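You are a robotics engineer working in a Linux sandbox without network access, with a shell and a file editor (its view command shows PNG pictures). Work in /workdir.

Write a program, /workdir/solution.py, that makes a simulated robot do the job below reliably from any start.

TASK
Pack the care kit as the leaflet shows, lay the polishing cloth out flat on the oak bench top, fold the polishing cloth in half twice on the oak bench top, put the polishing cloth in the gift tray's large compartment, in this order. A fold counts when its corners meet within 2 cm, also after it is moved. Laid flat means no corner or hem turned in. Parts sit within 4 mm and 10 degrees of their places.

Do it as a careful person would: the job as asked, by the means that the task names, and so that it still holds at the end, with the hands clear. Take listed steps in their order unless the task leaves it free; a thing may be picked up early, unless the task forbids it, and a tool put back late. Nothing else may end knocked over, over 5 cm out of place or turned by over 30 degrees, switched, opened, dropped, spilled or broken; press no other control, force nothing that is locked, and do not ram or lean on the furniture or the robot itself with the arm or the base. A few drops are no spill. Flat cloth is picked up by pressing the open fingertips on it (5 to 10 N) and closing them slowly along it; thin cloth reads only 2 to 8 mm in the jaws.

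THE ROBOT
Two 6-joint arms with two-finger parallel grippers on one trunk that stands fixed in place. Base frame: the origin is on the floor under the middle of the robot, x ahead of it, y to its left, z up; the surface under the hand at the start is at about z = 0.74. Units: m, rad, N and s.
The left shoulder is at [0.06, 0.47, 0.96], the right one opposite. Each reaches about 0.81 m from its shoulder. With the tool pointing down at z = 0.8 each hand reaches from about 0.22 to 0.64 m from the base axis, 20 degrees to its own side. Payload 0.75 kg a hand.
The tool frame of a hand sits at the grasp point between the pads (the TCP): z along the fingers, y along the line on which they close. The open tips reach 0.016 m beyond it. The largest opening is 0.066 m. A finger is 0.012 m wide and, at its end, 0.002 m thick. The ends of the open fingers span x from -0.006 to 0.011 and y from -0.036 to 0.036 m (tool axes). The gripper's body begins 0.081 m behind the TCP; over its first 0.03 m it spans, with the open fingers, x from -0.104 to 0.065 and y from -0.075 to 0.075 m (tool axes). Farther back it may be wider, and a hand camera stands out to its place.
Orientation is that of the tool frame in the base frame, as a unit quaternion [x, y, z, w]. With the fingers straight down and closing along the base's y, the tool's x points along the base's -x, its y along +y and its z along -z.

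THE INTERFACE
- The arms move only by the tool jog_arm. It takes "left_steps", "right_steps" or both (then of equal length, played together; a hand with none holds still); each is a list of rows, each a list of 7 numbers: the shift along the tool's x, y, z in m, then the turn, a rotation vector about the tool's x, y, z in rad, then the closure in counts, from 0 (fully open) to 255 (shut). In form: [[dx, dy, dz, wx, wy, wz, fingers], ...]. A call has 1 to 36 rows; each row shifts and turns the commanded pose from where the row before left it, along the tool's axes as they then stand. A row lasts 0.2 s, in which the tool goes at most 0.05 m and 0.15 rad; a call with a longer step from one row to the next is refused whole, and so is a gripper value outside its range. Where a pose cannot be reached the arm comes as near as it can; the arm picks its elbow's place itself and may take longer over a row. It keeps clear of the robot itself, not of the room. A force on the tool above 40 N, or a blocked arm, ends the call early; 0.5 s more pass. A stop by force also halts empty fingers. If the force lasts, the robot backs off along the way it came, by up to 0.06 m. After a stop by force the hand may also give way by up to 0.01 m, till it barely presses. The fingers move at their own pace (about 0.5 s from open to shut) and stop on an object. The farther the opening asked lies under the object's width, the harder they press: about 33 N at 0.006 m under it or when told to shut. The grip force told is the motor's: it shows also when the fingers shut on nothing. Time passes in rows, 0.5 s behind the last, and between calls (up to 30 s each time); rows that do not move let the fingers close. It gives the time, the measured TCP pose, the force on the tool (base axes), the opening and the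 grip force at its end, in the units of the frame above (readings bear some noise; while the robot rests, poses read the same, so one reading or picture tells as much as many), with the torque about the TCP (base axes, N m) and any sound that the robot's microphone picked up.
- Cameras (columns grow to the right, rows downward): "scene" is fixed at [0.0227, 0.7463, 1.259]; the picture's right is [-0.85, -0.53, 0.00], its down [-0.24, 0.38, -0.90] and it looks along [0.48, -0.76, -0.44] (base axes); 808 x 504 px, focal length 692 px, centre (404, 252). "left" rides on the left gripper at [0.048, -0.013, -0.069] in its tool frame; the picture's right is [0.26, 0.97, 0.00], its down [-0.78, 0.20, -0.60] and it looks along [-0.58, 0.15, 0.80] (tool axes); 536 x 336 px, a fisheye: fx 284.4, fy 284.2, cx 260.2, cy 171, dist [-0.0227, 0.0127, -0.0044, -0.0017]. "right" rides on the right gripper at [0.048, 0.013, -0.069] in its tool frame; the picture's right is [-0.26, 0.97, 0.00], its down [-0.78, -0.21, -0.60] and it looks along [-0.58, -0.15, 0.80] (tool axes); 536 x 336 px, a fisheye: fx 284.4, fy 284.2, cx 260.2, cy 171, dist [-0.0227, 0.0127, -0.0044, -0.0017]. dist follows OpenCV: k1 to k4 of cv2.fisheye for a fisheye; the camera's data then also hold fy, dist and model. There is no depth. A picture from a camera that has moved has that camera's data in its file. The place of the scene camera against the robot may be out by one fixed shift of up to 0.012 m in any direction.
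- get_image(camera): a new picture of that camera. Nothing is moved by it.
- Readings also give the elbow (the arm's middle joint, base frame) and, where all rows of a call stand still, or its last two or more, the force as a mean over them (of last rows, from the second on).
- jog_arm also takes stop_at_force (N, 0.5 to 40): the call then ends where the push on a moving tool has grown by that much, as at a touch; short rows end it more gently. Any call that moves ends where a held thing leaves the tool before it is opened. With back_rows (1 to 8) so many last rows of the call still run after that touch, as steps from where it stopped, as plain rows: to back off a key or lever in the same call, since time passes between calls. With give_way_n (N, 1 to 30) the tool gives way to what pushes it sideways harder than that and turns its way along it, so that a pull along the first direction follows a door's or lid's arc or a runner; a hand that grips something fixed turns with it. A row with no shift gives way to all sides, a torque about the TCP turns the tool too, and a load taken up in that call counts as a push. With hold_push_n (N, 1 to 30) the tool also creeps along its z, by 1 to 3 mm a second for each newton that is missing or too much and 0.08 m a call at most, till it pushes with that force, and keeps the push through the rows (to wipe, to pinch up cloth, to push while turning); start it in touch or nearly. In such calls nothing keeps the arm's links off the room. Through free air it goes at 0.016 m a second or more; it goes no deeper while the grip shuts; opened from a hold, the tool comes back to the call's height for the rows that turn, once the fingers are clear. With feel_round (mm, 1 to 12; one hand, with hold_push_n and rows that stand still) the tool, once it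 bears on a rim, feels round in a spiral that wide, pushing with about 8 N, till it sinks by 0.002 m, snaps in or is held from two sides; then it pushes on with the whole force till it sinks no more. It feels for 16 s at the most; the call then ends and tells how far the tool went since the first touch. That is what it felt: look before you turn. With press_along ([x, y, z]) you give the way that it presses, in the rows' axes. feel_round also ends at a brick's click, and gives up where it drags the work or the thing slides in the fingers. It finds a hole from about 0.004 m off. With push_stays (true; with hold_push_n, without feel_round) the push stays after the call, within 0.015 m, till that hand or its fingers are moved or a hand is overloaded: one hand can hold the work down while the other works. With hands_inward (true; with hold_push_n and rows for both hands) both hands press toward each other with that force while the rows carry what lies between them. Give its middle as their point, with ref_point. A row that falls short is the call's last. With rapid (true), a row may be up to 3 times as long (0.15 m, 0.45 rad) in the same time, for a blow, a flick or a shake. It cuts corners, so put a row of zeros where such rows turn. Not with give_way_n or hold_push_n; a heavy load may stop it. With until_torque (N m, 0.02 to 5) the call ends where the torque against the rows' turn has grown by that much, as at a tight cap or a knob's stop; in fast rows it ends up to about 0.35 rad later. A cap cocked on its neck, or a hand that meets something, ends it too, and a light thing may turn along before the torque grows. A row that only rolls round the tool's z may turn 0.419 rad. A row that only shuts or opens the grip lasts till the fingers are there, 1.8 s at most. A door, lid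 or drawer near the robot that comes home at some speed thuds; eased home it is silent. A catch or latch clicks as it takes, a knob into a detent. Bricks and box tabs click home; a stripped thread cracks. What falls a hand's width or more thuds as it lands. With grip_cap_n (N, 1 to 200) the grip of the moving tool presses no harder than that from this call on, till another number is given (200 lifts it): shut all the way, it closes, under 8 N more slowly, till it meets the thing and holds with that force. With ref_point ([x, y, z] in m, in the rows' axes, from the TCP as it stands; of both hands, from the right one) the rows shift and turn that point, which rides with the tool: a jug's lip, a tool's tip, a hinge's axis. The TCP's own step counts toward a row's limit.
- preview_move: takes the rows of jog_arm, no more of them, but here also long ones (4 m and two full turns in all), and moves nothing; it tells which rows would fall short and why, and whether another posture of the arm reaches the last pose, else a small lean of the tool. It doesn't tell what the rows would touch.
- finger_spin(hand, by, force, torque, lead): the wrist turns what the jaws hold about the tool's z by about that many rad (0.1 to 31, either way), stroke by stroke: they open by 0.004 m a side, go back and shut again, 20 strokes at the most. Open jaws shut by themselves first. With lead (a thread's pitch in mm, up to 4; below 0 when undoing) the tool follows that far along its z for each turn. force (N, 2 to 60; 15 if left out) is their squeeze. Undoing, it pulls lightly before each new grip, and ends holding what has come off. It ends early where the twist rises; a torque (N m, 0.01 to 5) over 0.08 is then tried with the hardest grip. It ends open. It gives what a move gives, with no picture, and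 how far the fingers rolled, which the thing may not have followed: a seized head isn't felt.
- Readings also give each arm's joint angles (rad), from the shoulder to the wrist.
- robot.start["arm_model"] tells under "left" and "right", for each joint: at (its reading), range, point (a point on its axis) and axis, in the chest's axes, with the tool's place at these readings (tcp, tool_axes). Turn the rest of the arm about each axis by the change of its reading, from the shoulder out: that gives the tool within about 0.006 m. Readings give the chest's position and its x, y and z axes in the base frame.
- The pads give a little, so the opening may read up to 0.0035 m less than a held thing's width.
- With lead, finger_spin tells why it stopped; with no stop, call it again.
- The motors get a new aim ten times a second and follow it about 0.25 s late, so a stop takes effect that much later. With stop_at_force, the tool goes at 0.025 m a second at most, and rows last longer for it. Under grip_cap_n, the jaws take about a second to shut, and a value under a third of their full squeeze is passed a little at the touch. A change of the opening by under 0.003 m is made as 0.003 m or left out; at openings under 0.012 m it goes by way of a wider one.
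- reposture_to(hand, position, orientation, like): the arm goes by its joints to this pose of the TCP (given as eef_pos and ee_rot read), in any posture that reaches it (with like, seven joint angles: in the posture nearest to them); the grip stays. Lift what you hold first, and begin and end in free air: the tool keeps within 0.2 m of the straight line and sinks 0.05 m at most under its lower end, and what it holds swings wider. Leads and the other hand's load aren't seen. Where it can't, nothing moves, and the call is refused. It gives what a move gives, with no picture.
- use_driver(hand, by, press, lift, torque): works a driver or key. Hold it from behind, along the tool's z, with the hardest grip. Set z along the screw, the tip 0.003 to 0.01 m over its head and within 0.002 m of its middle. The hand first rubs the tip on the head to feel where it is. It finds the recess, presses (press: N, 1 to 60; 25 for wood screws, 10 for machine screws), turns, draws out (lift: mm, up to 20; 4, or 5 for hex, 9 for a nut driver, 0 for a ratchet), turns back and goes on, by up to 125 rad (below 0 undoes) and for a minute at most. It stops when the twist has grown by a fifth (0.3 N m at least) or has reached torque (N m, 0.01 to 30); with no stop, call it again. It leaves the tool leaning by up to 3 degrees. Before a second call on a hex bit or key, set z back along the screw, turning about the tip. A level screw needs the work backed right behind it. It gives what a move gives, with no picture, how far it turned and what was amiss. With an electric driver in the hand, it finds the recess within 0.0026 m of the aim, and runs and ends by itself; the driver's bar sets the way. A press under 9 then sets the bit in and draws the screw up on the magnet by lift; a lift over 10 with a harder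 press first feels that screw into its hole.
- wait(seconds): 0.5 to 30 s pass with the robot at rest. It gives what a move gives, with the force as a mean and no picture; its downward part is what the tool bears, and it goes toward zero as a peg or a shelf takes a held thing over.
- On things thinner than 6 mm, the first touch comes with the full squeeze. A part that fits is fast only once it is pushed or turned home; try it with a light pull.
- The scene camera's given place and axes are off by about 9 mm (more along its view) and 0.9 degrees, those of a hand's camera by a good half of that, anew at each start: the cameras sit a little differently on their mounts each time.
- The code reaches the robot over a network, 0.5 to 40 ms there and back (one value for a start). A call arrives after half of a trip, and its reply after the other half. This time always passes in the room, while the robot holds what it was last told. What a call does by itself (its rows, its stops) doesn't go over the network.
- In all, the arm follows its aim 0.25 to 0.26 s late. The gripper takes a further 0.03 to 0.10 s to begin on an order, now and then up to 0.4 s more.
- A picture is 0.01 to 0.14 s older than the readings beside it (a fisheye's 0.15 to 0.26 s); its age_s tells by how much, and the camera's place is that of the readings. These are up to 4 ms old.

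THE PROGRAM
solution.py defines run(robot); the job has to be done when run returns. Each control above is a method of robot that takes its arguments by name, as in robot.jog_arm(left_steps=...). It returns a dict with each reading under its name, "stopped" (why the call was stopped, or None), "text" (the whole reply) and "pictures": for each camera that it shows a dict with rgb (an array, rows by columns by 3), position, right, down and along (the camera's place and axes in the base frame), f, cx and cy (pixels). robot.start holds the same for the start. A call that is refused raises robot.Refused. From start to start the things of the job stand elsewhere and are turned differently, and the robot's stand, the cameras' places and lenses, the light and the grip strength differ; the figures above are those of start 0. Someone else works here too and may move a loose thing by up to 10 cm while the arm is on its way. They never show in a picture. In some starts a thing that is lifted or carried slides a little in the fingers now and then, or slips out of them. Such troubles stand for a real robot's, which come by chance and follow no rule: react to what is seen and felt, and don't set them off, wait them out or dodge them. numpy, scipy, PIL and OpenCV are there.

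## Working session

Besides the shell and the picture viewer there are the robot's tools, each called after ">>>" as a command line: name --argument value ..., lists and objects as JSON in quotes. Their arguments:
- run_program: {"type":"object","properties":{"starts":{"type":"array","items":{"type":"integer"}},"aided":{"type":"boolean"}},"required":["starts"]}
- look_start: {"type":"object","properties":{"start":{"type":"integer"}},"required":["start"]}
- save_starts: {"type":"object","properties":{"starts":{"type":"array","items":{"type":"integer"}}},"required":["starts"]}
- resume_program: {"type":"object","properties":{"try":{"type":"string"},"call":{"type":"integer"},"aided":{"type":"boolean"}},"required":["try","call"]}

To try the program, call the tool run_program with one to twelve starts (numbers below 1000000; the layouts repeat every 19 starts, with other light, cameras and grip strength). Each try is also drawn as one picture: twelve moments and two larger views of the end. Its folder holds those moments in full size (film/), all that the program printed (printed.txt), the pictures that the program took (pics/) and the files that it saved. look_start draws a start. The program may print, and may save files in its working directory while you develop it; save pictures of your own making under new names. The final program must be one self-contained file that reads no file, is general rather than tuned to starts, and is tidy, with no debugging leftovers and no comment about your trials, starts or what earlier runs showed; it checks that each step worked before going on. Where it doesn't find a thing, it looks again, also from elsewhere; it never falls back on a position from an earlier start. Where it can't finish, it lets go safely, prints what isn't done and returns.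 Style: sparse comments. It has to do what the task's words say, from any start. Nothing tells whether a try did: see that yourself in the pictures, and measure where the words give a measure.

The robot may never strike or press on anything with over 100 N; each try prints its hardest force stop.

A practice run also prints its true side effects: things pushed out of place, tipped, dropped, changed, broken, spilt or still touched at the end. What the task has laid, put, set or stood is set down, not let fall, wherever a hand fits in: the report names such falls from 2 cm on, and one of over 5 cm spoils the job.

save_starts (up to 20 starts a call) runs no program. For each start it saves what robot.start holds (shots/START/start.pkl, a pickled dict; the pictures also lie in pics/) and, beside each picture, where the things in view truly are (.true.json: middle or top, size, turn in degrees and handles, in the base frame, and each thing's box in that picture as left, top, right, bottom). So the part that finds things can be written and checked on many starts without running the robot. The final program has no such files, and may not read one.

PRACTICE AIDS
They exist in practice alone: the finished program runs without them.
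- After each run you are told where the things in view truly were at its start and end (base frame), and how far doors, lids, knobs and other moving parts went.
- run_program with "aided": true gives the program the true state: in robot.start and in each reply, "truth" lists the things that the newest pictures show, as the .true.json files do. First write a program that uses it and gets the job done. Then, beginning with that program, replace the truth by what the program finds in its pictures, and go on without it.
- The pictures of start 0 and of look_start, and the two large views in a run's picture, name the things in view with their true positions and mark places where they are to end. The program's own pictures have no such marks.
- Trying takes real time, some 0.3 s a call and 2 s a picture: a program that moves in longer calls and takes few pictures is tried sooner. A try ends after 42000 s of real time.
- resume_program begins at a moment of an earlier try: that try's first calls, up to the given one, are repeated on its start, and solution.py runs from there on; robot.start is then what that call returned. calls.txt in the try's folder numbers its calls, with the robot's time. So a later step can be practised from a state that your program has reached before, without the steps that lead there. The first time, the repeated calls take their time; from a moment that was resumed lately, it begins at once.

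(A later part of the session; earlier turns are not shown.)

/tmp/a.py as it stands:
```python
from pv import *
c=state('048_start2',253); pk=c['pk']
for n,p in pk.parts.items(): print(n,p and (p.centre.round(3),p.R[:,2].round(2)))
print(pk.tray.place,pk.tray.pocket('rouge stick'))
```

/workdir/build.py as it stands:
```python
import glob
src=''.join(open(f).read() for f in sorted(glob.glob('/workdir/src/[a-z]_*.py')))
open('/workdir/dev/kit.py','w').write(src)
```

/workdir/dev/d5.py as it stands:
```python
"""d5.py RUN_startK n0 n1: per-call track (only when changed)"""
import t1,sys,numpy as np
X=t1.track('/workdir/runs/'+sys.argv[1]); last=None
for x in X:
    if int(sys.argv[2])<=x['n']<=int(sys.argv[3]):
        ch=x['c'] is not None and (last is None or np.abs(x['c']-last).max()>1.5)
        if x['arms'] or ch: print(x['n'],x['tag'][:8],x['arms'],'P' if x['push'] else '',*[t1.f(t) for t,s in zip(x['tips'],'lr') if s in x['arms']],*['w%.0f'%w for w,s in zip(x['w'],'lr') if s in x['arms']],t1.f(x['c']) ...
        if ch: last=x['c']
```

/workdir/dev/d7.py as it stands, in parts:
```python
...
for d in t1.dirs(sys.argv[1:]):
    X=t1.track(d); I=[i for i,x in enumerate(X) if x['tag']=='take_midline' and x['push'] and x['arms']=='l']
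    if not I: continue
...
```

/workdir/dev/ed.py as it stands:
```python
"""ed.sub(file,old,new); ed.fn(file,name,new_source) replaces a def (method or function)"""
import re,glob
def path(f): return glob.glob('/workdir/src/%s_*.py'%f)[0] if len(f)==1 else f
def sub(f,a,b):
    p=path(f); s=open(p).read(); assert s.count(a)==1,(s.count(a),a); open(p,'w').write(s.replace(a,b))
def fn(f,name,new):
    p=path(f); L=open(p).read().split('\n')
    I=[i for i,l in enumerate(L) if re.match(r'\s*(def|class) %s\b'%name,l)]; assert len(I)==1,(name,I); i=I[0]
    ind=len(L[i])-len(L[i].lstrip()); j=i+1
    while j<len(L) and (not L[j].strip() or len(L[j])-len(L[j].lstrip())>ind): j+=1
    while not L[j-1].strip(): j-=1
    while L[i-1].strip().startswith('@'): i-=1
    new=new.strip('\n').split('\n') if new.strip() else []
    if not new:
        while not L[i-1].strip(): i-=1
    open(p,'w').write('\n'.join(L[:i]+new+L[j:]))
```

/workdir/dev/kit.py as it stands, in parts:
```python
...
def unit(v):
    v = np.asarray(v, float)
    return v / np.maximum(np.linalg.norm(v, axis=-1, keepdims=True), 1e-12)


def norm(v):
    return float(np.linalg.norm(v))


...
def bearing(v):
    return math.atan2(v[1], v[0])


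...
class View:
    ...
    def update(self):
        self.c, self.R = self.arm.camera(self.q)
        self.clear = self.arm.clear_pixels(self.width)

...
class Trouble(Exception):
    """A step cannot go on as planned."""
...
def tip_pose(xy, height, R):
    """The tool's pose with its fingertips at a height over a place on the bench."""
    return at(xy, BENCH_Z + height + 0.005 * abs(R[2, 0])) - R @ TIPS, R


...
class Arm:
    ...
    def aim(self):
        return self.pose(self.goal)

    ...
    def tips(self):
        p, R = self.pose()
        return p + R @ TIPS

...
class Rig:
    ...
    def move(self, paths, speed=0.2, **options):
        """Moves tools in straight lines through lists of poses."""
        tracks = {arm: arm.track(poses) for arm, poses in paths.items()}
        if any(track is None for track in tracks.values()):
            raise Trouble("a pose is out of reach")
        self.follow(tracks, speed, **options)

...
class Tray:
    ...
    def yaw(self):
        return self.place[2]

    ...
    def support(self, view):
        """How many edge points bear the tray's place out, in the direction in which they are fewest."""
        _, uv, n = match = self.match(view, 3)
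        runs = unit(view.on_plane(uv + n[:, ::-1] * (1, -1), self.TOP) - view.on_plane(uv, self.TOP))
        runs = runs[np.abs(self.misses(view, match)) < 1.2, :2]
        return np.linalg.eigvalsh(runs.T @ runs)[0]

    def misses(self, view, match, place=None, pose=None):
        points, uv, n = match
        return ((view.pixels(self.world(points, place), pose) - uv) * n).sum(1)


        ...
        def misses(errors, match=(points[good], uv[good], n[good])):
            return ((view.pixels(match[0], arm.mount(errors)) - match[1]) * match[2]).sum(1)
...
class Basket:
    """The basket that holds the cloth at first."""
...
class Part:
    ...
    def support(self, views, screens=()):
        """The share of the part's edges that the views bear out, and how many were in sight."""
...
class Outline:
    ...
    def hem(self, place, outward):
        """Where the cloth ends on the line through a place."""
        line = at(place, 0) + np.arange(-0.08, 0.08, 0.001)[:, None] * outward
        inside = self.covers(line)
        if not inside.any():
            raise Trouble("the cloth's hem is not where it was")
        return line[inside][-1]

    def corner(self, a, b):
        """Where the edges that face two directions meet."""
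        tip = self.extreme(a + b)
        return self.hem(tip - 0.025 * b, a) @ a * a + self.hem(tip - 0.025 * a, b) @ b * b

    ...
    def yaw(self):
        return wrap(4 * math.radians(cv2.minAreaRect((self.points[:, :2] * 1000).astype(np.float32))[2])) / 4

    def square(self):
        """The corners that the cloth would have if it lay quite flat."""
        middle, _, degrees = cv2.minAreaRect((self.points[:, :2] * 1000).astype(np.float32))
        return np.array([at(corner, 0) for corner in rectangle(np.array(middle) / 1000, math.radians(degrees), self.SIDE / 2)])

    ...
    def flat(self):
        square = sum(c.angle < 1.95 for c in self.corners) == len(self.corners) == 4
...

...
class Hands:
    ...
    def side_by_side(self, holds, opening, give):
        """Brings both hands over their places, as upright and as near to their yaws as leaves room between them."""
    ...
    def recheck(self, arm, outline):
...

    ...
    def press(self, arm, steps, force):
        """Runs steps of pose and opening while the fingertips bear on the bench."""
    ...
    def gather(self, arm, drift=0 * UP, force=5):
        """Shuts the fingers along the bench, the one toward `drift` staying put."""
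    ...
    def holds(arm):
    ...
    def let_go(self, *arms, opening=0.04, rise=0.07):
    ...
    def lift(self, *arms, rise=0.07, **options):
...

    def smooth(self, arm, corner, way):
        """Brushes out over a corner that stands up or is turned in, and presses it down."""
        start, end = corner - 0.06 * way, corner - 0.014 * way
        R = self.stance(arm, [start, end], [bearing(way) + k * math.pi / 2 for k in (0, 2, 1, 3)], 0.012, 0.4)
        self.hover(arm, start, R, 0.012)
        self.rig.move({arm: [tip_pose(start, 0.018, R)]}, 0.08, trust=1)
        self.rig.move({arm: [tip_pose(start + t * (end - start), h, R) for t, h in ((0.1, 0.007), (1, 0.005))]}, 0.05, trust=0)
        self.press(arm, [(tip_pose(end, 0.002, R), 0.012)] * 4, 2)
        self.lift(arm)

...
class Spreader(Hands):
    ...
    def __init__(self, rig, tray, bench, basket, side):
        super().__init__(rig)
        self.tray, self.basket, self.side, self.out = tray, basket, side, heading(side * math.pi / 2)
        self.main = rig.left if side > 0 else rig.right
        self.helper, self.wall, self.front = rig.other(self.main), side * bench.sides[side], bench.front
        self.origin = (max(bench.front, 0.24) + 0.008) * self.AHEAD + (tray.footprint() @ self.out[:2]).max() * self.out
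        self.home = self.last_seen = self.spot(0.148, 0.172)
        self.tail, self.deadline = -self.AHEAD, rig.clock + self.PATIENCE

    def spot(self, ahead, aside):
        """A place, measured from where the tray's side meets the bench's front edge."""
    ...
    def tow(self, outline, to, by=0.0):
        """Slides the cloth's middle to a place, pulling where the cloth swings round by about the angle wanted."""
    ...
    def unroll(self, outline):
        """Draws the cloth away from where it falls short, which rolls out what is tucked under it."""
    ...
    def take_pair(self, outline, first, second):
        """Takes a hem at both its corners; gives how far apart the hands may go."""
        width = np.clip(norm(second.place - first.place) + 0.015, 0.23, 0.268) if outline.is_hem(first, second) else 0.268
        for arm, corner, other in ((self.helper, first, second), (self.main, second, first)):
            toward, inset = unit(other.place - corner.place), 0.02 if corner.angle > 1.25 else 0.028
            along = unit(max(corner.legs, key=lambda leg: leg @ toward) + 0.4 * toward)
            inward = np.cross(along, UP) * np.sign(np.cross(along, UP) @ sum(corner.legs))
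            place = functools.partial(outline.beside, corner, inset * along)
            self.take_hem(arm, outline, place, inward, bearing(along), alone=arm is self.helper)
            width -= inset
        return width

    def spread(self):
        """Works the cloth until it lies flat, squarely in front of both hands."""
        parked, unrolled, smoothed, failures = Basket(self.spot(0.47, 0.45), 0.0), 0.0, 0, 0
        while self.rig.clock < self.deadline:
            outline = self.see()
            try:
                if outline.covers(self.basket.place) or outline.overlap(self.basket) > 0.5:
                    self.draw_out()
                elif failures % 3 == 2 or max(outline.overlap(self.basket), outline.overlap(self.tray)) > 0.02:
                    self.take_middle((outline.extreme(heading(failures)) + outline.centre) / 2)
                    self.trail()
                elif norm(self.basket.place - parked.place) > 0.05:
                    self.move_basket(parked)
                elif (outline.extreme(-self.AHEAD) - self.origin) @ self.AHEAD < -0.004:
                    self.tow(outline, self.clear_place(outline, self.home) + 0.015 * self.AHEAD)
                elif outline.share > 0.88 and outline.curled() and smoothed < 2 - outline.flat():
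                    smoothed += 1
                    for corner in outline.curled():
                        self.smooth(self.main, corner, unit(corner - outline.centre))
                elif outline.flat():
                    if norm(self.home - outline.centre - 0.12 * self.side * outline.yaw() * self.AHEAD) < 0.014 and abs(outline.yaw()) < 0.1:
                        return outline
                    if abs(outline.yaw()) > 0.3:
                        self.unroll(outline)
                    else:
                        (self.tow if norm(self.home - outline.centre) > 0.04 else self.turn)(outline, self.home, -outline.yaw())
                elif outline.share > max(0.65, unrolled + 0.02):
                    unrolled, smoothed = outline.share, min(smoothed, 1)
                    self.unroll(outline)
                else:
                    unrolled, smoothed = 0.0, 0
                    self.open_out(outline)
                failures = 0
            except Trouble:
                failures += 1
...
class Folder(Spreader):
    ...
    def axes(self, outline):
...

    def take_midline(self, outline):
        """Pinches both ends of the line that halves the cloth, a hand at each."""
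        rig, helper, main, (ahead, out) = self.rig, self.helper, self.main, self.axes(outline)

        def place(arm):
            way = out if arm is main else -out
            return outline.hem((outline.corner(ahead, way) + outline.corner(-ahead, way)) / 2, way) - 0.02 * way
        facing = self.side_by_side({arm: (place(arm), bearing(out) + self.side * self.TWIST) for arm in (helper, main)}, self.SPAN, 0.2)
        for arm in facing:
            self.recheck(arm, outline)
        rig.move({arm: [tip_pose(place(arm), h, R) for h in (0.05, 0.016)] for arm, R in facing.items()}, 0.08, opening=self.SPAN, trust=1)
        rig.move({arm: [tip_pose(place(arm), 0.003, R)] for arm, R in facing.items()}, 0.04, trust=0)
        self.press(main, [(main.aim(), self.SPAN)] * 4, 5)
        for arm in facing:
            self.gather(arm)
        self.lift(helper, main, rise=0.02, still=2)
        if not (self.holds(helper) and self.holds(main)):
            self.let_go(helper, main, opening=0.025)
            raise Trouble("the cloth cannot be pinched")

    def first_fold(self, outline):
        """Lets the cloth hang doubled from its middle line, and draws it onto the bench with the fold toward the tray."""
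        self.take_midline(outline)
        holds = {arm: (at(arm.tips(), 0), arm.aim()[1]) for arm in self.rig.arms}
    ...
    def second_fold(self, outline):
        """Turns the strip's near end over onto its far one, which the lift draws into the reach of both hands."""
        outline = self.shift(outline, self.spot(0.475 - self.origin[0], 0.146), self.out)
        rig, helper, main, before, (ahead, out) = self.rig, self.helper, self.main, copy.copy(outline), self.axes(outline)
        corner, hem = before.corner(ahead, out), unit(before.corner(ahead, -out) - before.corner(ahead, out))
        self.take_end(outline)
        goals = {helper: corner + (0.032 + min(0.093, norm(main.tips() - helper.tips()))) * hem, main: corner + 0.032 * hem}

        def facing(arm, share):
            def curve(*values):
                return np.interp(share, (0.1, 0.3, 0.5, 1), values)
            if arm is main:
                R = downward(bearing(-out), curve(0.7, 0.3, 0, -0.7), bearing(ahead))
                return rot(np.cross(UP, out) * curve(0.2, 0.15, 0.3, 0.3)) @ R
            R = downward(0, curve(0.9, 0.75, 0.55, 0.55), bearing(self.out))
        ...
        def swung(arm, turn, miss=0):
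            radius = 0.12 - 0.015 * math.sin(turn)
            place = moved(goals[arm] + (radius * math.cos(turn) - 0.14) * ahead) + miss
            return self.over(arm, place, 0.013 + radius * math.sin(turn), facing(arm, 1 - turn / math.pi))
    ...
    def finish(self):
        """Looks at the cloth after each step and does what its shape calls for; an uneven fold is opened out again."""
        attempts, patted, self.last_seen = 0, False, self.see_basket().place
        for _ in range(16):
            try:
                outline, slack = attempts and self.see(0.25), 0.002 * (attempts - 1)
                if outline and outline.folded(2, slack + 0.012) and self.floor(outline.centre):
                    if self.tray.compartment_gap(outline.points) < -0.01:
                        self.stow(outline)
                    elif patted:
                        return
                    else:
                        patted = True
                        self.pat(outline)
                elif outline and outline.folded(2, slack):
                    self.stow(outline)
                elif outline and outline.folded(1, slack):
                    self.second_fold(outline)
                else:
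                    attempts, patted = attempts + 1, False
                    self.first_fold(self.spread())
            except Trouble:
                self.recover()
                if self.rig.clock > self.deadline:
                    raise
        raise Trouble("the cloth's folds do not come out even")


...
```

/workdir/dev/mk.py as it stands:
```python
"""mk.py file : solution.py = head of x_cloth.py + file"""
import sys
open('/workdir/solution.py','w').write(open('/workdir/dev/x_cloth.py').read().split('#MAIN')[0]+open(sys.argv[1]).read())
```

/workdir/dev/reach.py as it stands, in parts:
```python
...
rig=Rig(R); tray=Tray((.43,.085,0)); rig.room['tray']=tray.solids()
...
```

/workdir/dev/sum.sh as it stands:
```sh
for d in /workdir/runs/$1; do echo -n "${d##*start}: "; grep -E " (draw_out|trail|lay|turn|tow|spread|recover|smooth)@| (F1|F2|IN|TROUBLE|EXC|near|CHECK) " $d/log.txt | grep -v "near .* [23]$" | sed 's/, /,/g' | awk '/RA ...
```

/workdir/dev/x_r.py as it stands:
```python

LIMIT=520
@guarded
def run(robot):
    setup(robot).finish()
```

```bash
cd /workdir/dev; sh sum.sh '115_start112'; sh sum.sh '115_start109' | cut -c1-900;  sh sum.sh '115_start117'; sh sum.sh '115_start107'; grep -n "confirm" -A14 ../src/i_packer.py | sed -n 1,60p
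```

```text
112: draw_out36 u39 w98 lay98 smooth98 w99 FLAT.99(376,t609) {403  F1 [[-3,-5,-5],[-7,14,0]]} u51 {446  F2 [[7,4,4],[24,3,6],[18,25,18]] 31 36} {446  CHECK [145,166] 0.26} u29 !lay recover30 !spread recover30 recover30 recover30 recover30 recover30 recover30 recover30 recover30 recover30 recover30 recover30 recover30 recover30 recover30 recover30 recover30 recover30 
109: draw_out37 u39 w93 lay93 w94 w94 smooth95 smooth95 smooth96 smooth99 w99 FLAT.99(469,t807) {494  F1 [[15,15,0],[5,1,-2]]} u51 {537  F2 [[-18,-10,0],[29,22,8],[7,11,10]] 57 57} {537  CHECK [156,167] 0.28} u31 trail46 u45 w81 lay81 w81 w81 w80 w79 w81 w81 w95 lay95 smooth96 smooth96 smooth98 smooth97 w98 w97 smooth98 w95 lay95 smooth96 smooth96 smooth96 w97 w96 !spread recover96 recover96 recover96 recover96 
117: draw_out34 u36 w98 lay98 w99 smooth00 u98 u97 FLAT.97(375,t630) {402  F1 [[-17,1,-5],[-21,34,-10]]} u54 {445  F2 [[16,1,2],[47,14,13],[61,39,16]] 72 74} {445  CHECK [151,168] 0.28} recover29 recover29 trail33 u34 w96 lay96 smooth96 !smooth recover96 !smooth recover96 trail33 trail27 trail43 u43 w97 lay97 smooth98 smooth98 w97 FLAT.97(685,t1230) {710  F1 [[9,-13,9],[10,-7,12]]} u49 {753  F2 [[22,-1,0],[8,-12,8],[23,-1,10]] 23 25} u28 {782  IN [[-2,-29,0],[-11,-10,5],[-9,-7,11]] 29 29} recover29 recover29 recover29 recover29 
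107: {75  near left tray 1} draw_out35 u40 w00 lay00 w99 FLAT.99(394,t637) {419  F1 [[3,-2,-8],[-4,-2,-2]]} {419  CHECK [149,289] 0.46} u50 w00 lay00 w99 FLAT.99(483,t818) {508  F1 [[6,0,-5],[0,-2,-5]]} u50 {551  F2 [[-5,4,2],[12,8,5],[1,1,8]] 17 18} u28 {580  IN [[2,-4,1],[3,6,2],[-7,4,6]] 12 13} {590  IN [[2,-6,1],[3,6,2],[-8,3,3]] 13 14} recover28 recover28 recover28 
52:            if norm((near - self.tray.pocket(name))[:2]) < 0.02 and self.confirm([name], views):
53-                return self.parts[name]
54-            self.note(name, Part.find(name, views, near, self.screens(name), self.parts.get(name)))
55-            found = self.parts[name]
56-            self.review(views)
57-            if found:
58-                return found
59-        raise Trouble(f"the {name} is nowhere to be seen")
60-
61-    def seats(self, name):
62-        """The poses in which a part sits in its pocket."""
63-        shape = SHAPES[name]
64-        turns = [rz(k * math.pi / 12) for k in range(24)] if shape.radius else [np.eye(3), rx(math.pi), ry(math.pi), rz(math.pi)]
65-        return [Part(name, self.tray.pocket(name) + shape.half[2] * UP, rz(self.tray.yaw) @ R) for R in turns]
66-
--
284:    def confirm(self, names, views):
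285-        """Checks in new views whether parts sit in their pockets."""
286-        views = self.tray.follow(views) or views
287-        for name in names:
288-            seat, screens = self.seats(name)[0], self.screens(name)
289-            part = seat.fitted(views, (8, 5, 3), (0.002, 0.002, 0.004, 0.03, 0.03, 0.03), screens)
290-            self.done.discard(name)
291-            if norm((part.centre - seat.centre) * (1, 1, 0.8)) < 0.005 and part.support(views, screens)[0] > 0.3:
292-                self.note(name, part)
293-                self.done.add(name)
294-        return self.done.issuperset(names)
295-
296-    def free_hand(self):
297-        """After a mishap, sets down what the hand still holds and backs it away."""
298-        if self.held and self.arm.width > 0.01:
--
321:            self.confirm([name], [self.rig.look(arm) for arm in self.rig.arms])
322-
323-    def row_views(self):
324-        """Pictures with the row of pockets across them."""
325-        self.make_ready()
326-        return [view for aside in (-0.35, 0.35) for view in inspect(
327-            self.rig, self.arm, self.tray.world([Tray.POCKET_X, -0.07 * aside, Tray.TOP + 0.02]), 0.25,
328-            [(self.tray.yaw + aside, 0.75, self.tray.yaw + aside - 0.25 * self.arm.outward)])]
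329-
330-    def pack(self):
331-        """Packs what is not yet packed, until a look at the whole kit finds nothing amiss."""
332-        for _ in range(4):
333-            for name, _ in itertools.product(SHAPES, range(3)):
334-                if name not in self.done:
335-                    with contextlib.suppress(Trouble):
--
338:                if self.confirm(SHAPES, self.row_views()):
339-                    return
340-        raise Trouble("not in its pocket: " + ", ".join(name for name in SHAPES if name not in self.done))
```

```bash
cd /workdir/dev; grep -n -E "^4[4-9][0-9] " ../runs/115_start112/log.txt | cut -c1-220 | head -40; grep -n "smooth@" ../runs/115_start109/log.txt | cut -c1-250 | head -8
```

```text
111: 426  718    smooth@421 right  w30.1/11.5 [[600,-370,1],[608,-94,1],[330,-90,3],[370,-343,13]] 0.95
112: 431  728    smooth@426 right  w30.1/11.5 [[600,-370,1],[608,-94,1],[330,-89,3],[370,-343,13]] 0.95
113: 437  744    smooth@431 right  w30.1/11.5 [[600,-370,1],[608,-94,1],[330,-89,3],[359,-351,2]] 0.96
115: 450  773    smooth@445 right  w30.1/11.5 [[600,-370,1],[608,-94,1],[330,-90,3],[346,-354,2]] 0.99
178: 735 1351    smooth@730 right  w29.8/12.1 [[312,-355,1],[333,-96,16],[595,-82,1],[582,-353,14]] 0.96
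179: 740 1361    smooth@735 right  w29.8/12.1 [[312,-354,1],[333,-96,16],[594,-80,1],[582,-352,14]] 0.96
180: 745 1371    smooth@740 right  w29.8/12.1 [[292,-337,1],[316,-79,23],[576,-64,1],[563,-336,14]] 0.98
182: 758 1395    smooth@753 right  w29.8/11.5 [[274,-319,1],[297,-59,17],[558,-46,1],[546,-318,14]] 0.97
```

```bash
cd /workdir/dev; awk '$1>=446 && $1<500' ../runs/115_start112/log.txt | cut -c1-220 | head -30
```

```text
 446  759   see@439  share 0.26 c[387, -138] short 106  w18.0/65.6 [[403,-224,1],[421,-199,19],[427,-221,7],[410,-220,5]] 0.28
 446  759   F2 [[7, 4, 4], [24, 3, 6], [18, 25, 18]] 31 36
 446  759   CHECK [145, 166] 0.26 
 452  768    see@446  share 0.25 c[386, -140] short 108  w18.0/65.6 [[403,-224,1],[421,-199,19],[427,-221,7],[410,-220,5]] 0.28
 458  787     turn@452   w18.0/65.6 [[333,-61,1],[326,-88,19],[310,-71,7],[327,-67,4]] 0.29
 464  797     see@458  share 0.25 c[384, -143] short 110  w18.0/65.6 [[333,-61,1],[326,-88,19],[310,-71,7],[327,-67,4]] 0.29
 472  812      pinch left True 2.4 [-1, 14, 6]
 472  812     take_hem@464 left  w2.4/65.6 [[341,-66,3],[334,-87,25],[332,-86,2],[336,-70,7]] 0.25
 483  830      pinch right True 1.8 [-16, 107, -18]
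 483  830     take_hem@472 right  w2.4/1.8 [[339,-66,3],[334,-38,48],[332,-46,35],[332,-74,6]] 0.25
```

```bash
cd /workdir/dev; awk '$1>=483' ../runs/115_start112/log.txt | cut -c1-220 | head -8; python3 d5.py 115_start112 483 492 | cut -c1-250
```

```text
 483  830      pinch right True 1.8 [-16, 107, -18]
 483  830     take_hem@472 right  w2.4/1.8 [[339,-66,3],[334,-38,48],[332,-46,35],[332,-74,6]] 0.25
 514  871      see@487 RAISED Trouble('the cloth is nowhere to be seen')
 514  871     lay@483 RAISED Trouble('the cloth is nowhere to be seen')
 514  871    open_out@452 RAISED Trouble('the cloth is nowhere to be seen')
 514  871    recover@514   w66.0/65.8 [[292,-320,-739],[89,-294,-731],[113,-338,-739],[223,-156,-721]] 0.30
 541  897    see@514 RAISED Trouble('the cloth is nowhere to be seen')
 541  897   spread@446 RAISED Trouble('the cloth is nowhere to be seen')
483 take_hem   [[339,-66,3],[334,-38,48],[332,-46,35],[332,-74,6]] 
484 lay lr  [539,-98,301] [541,-329,295] w2 w2 [[476,-306,178],[535,-79,295],[547,-86,283],[478,-317,233]] 
485 lay lr  [245,-117,10] [242,-346,12] w2 w2 [[273,-316,1],[246,-104,17],[245,-101,1],[199,-298,-40]] 
486 lay lr  [241,-119,10] [240,-347,10] w30 w30 [[272,-316,1],[251,-104,13],[267,-94,1],[213,-290,-58]] 
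487 lay lr  [241,-117,74] [242,-347,83] w30 w30 [[291,-320,-739],[101,-281,-731],[118,-331,-739],[241,-159,-711]] 
488 see l  [325,420,274] w30 [[292,-320,-739],[89,-294,-731],[113,-338,-739],[223,-156,-721]] 
489 see r  [328,-361,273] w66  
491 see r  [395,-236,296] w66  
```

```bash
cd /workdir/dev; python3 - <<'EOF'
from ed import *
fn('m','take_midline','''
    def take_midline(self, outline):
        """Pinches both ends of the line that halves the cloth, a hand at each."""
        rig, helper, main, (ahead, out) = self.rig, self.helper, self.main, self.axes(outline)
        # The helping hand leans forward, so it meets the bench early and slides ahead as it presses.
        ways, slides, heights = {helper: -out, main: out}, {helper: 0.003, main: -0.001}, {helper: 0.006, main: 0.003}
        middles = {arm: (outline.corner(ahead, way) + outline.corner(-ahead, way)) / 2 for arm, way in ways.items()}

        def place(arm):
            return outline.hem(middles[arm], ways[arm]) - 0.02 * ways[arm] - slides[arm] * ahead
        facing = self.side_by_side({arm: (place(arm), bearing(out) + self.side * self.TWIST) for arm in ways}, self.SPAN, 0.2)
        for arm in facing:
            self.recheck(arm, outline)
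        rig.move({arm: [tip_pose(place(arm), h, R) for h in (0.05, 0.016)] for arm, R in facing.items()}, 0.08, opening=self.SPAN, trust=1)
        rig.move({arm: [tip_pose(place(arm), heights[arm], R)] for arm, R in facing.items()}, 0.04, trust=0)
        self.press(main, [(main.aim(), self.SPAN)] * 4, 5)
        for arm in facing:
            self.gather(arm)
        self.lift(helper, main, rise=0.02, still=2)
        if not (self.holds(helper) and self.holds(main)):
            self.let_go(helper, main, opening=0.025)
            raise Trouble("the cloth cannot be pinched")
''')
sub('l','''                    if norm(self.home - outline.centre - 0.12 * self.side * outline.yaw() * self.AHEAD) < 0.014 and abs(outline.yaw()) < 0.1:
                        return outline
                    if abs(outline.yaw()) > 0.3:
                        self.unroll(outline)
                    else:
                        (self.tow if norm(self.home - outline.centre) > 0.04 else self.turn)(outline, self.home, -outline.yaw())
''','''                    if norm(self.home - outline.centre - 0.12 * self.side * outline.yaw() * self.AHEAD) < 0.02 and abs(outline.yaw()) < 0.12:
                        return outline
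                    if abs(outline.yaw()) > 0.1 + 2.5 * norm(self.home - outline.centre):
                        self.unroll(outline)
                    else:
                        self.tow(outline, self.home, -outline.yaw())
''')
sub('l','self.spot(0.148, 0.172)','self.spot(0.149, 0.176)')
sub('l','0.02 if corner.angle > 1.25 else 0.028','0.022 if corner.angle > 1.25 else 0.028')
sub('l','''    def spread(self):
        """Works the cloth until it lies flat, squarely in front of both hands."""
        parked, unrolled, smoothed, failures = Basket(self.spot(0.47, 0.45), 0.0), 0.0, 0, 0
''','''    def spread(self, shake_out):
        """Works the cloth until it lies flat, squarely in front of both hands."""
        parked, unrolled, smoothed, failures = Basket(self.spot(0.47, 0.45), 0.0), 0.0, 0, 2 * shake_out
''')
sub('m','self.first_fold(self.spread())','self.first_fold(self.spread(shake_out=attempts > 1 and outline.share < 0.4))')
sub('l','''    def smooth(self, arm, corner, way):
        """Brushes out over a corner that stands up or is turned in, and presses it down."""
        start, end = corner - 0.06 * way, corner - 0.014 * way
''','''    def smooth(self, arm, outline, corner):
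        """Brushes out over a corner that stands up or is turned in, and presses it down."""
        way = unit(corner - outline.centre)
        start, end = corner - np.clip(0.035 + 2 * outline.misses(corner), 0.06, 0.11) * way, corner - 0.014 * way
''')
sub('l','self.smooth(self.main, corner, unit(corner - outline.centre))','self.smooth(self.main, outline, corner)')
sub('i','''            self.done.discard(name)
            if norm((part.centre - seat.centre) * (1, 1, 0.8)) < 0.005 and part.support(views, screens)[0] > 0.3:
''','''            enough = 0.12 if name in self.done else 0.22
            self.done.discard(name)
            if norm((part.centre - seat.centre) * (1, 1, 0.8)) < 0.005 and part.support(views, screens)[0] > enough:
''')
sub('m','goals = {helper: corner + (0.032 + min(0.093, norm(main.tips() - helper.tips()))) * hem, main: corner + 0.032 * hem}','goals = {helper: corner + (0.029 + min(0.093, norm(main.tips() - helper.tips()))) * hem, main: corner + 0.029 * hem}')
sub('m','(radius * math.cos(turn) - 0.14) * ahead','(radius * math.cos(turn) - 0.143) * ahead')
EOF
python3 ../build.py; python3 mk.py x_r.py; timeout 400 python3 smoke.py 114_start3 | tail -5; cat a.py | head -50
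```

```text
 223  495   recover@223   w18.3/6.8 [[325,7,6],[322,15,14],[325,6,9],[330,9,8]] 0.27
 231  517   pat@229 RAISED SystemError('end of record')
 231  517  finish@0 RAISED SystemError('end of record')
 231  517  EXC SystemError('end of record') [('run', 63), ('finish', 2409), ('pat', 2392), ('move', 591), ('follow', 68), ('follow', 584), ('play', 38), ('play', 552), ('
from stub import *
import kit; kit.cloth_tip=lambda v,p,w:p
import os
class O(Outline):
    def __init__(s,c,half,yaw=0):
        s.z=.742; s.blur=np.zeros(s.PLAN.shape,np.float32); s.trace(s.PLAN.fill(rectangle(c,yaw,np.array(half)))); s.hidden=[]
    def refresh(s,v): return True
    def slide(s,v,way,d,far): return lambda p:p-way*(s.extreme(way)[0]-.128-max(bench.front+.062,.29))
import kit; kit.find_tray=lambda *a:None
for k in (5,14):
    rig,tray,bench,basket=make(k); packed(rig,tray); rig.look=lambda a=None:None
    f=Folder(rig,tray,bench,basket,-1); f.basket=Basket(f.spot(.47,.45),0.); rig.room['basket']=f.basket.solids()
    flat=lambda yaw=0,a=0,b=0:O(f.home+np.array([a+.12*yaw,b,0]),(.137,.137),yaw); strip=lambda yaw=0,a=0,b=0:O(f.spot(.475-f.origin[0]+a,.146+b),(.137,.069),yaw)
    f.see=lambda *a:(rig.park(f.helper),O(f.spot(.14,.23),(.07,.07)))[1]
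    T={'pat':lambda:f.pat(O(at(tray.world([-.03,0,0]),0),(.066,.072)))}; f.shift=lambda o,*a:o
    for v in ((0,0,0),(.09,0,0),(-.09,0,0),(0,.011,0),(0,-.011,0),(0,0,.011),(0,0,-.011)):
        T['f1%s'%(v,)]=lambda v=v:f.first_fold(flat(*v)); T['f2%s'%(v,)]=lambda v=v:f.second_fold(strip(v[0]*.8,*v[1:]))
    T.update({'stow%s'%(v,):(lambda v=v:f.stow(O(f.spot(.125+v[0],.235+v[1]),(.07,.07),v[2]))) for v in itertools.product((-.03,.03),(-.03,.03),(-.25,.25))})
    T.update({'stowin%s'%(v,):(lambda v=v:f.stow(O(at(tray.world([-.035+v[0],v[1],0]),0),(.07,.07),v[2]))) for v in itertools.product((-.03,.03),(-.13,-.09,-.05),(-.2,.2))})
    def heap(d,by,a=.05,b=.06):
        o=O(f.home,(.1,.1)); p=f.spot(a,b); u=rz(by)@f.out; v=rz(by)@f.AHEAD
        o.trace(o.PLAN.fill([q[:2] for q in (p,p+d/2*u+.015*v,p+d*u,p+d*u+.1*v,p+d/2*u+.24*v,p+.1*v-.01*u)]))
        c=[min(o.corners,key=lambda c:norm(c.place-q)) for q in (p,p+d*u)]; f.tow=lambda *a:None; w=f.take_pair(o,*c); f.lay(w)
    for v in itertools.product((.062,.11,.16),(-.2,.25,.69),(.02,.1)): T['pair%s'%(v,)]=lambda v=v:heap(*v)
    for i in range(4):
        for a,b in ((0,0),(.07,.03),(0,.24)): T['sm%s'%((i,a,b),)]=lambda i=i,o=flat(0,a,b):f.smooth(f.main,o.square()[i],unit(o.square()[i]-o.centre))
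    for name,fn in T.items():
        if len(sys.argv)>1 and not re.match(sys.argv[1],name): continue
        try:
            rig.park(f.helper); rig.park(f.main); fn(); r=report(rig,.005)
            if r.get('apart',-9)>-7: del r['apart']
            if r: print(k,name,r)
        except Trouble as e:
            import traceback; print(k,name,e,getattr(Arm,'why',''),[(x.name,x.lineno) for x in traceback.extract_tb(e.__traceback__)][2:]); Arm.why=''; report(rig)
            for a in rig.arms: put(a,(a.chain.shoulder+[.27,-.05*a.outward,.07],downward(0)))
```

```bash
cd /workdir/dev; python3 - <<'EOF'
from ed import *
sub('a.py',"f.smooth(f.main,o.square()[i],unit(o.square()[i]-o.centre))","f.smooth(f.main,o,o.square()[i])")
sub('a.py',"    T.update({'stow%s'","    T.update({'g1%s'%((y,k),):(lambda y=y,k=k:f.first_fold(flat(y,.02*math.cos(k*math.pi/4),.02*math.sin(k*math.pi/4)))) for y in (-.115,0,.115) for k in range(8)})\n    T.update({'stow%s'")
EOF
time timeout 580 python3 a.py g1
```

```text
14 g1(-0.115, 0) the hands have no room side by side  [('first_fold', 2261), ('take_midline', 2246), ('side_by_side', 1808)]
14 g1(-0.115, 1) the hands have no room side by side  [('first_fold', 2261), ('take_midline', 2246), ('side_by_side', 1808)]
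real	0m19.357s
user	0m19.496s
sys	0m0.100s
```

```bash
cd /workdir/dev; sed -i 's/\.02\*math/.018*math/g' a.py; python3 - <<'EOF'
from ed import *
sub('l','* self.AHEAD) < 0.02 and abs','* self.AHEAD) < 0.018 and abs')
sub('l','self.spot(0.149, 0.176)','self.spot(0.148, 0.175)')
EOF
python3 ../build.py; timeout 580 python3 a.py 'g1|f2|sm'; python3 mk.py x_r.py
```

```text
5 sm(2, 0, 0.24) the hand has no room at the cloth  [('smooth', 1867), ('stance', 1792)]
5 sm(3, 0, 0.24) the hand has no room at the cloth  [('smooth', 1867), ('stance', 1792)]
14 g1(-0.115, 0) the hands have no room side by side  [('first_fold', 2261), ('take_midline', 2246), ('side_by_side', 1808)]
14 sm(2, 0, 0.24) the hand has no room at the cloth  [('smooth', 1867), ('stance', 1792)]
14 sm(3, 0, 0.24) the hand has no room at the cloth  [('smooth', 1867), ('stance', 1792)]
```

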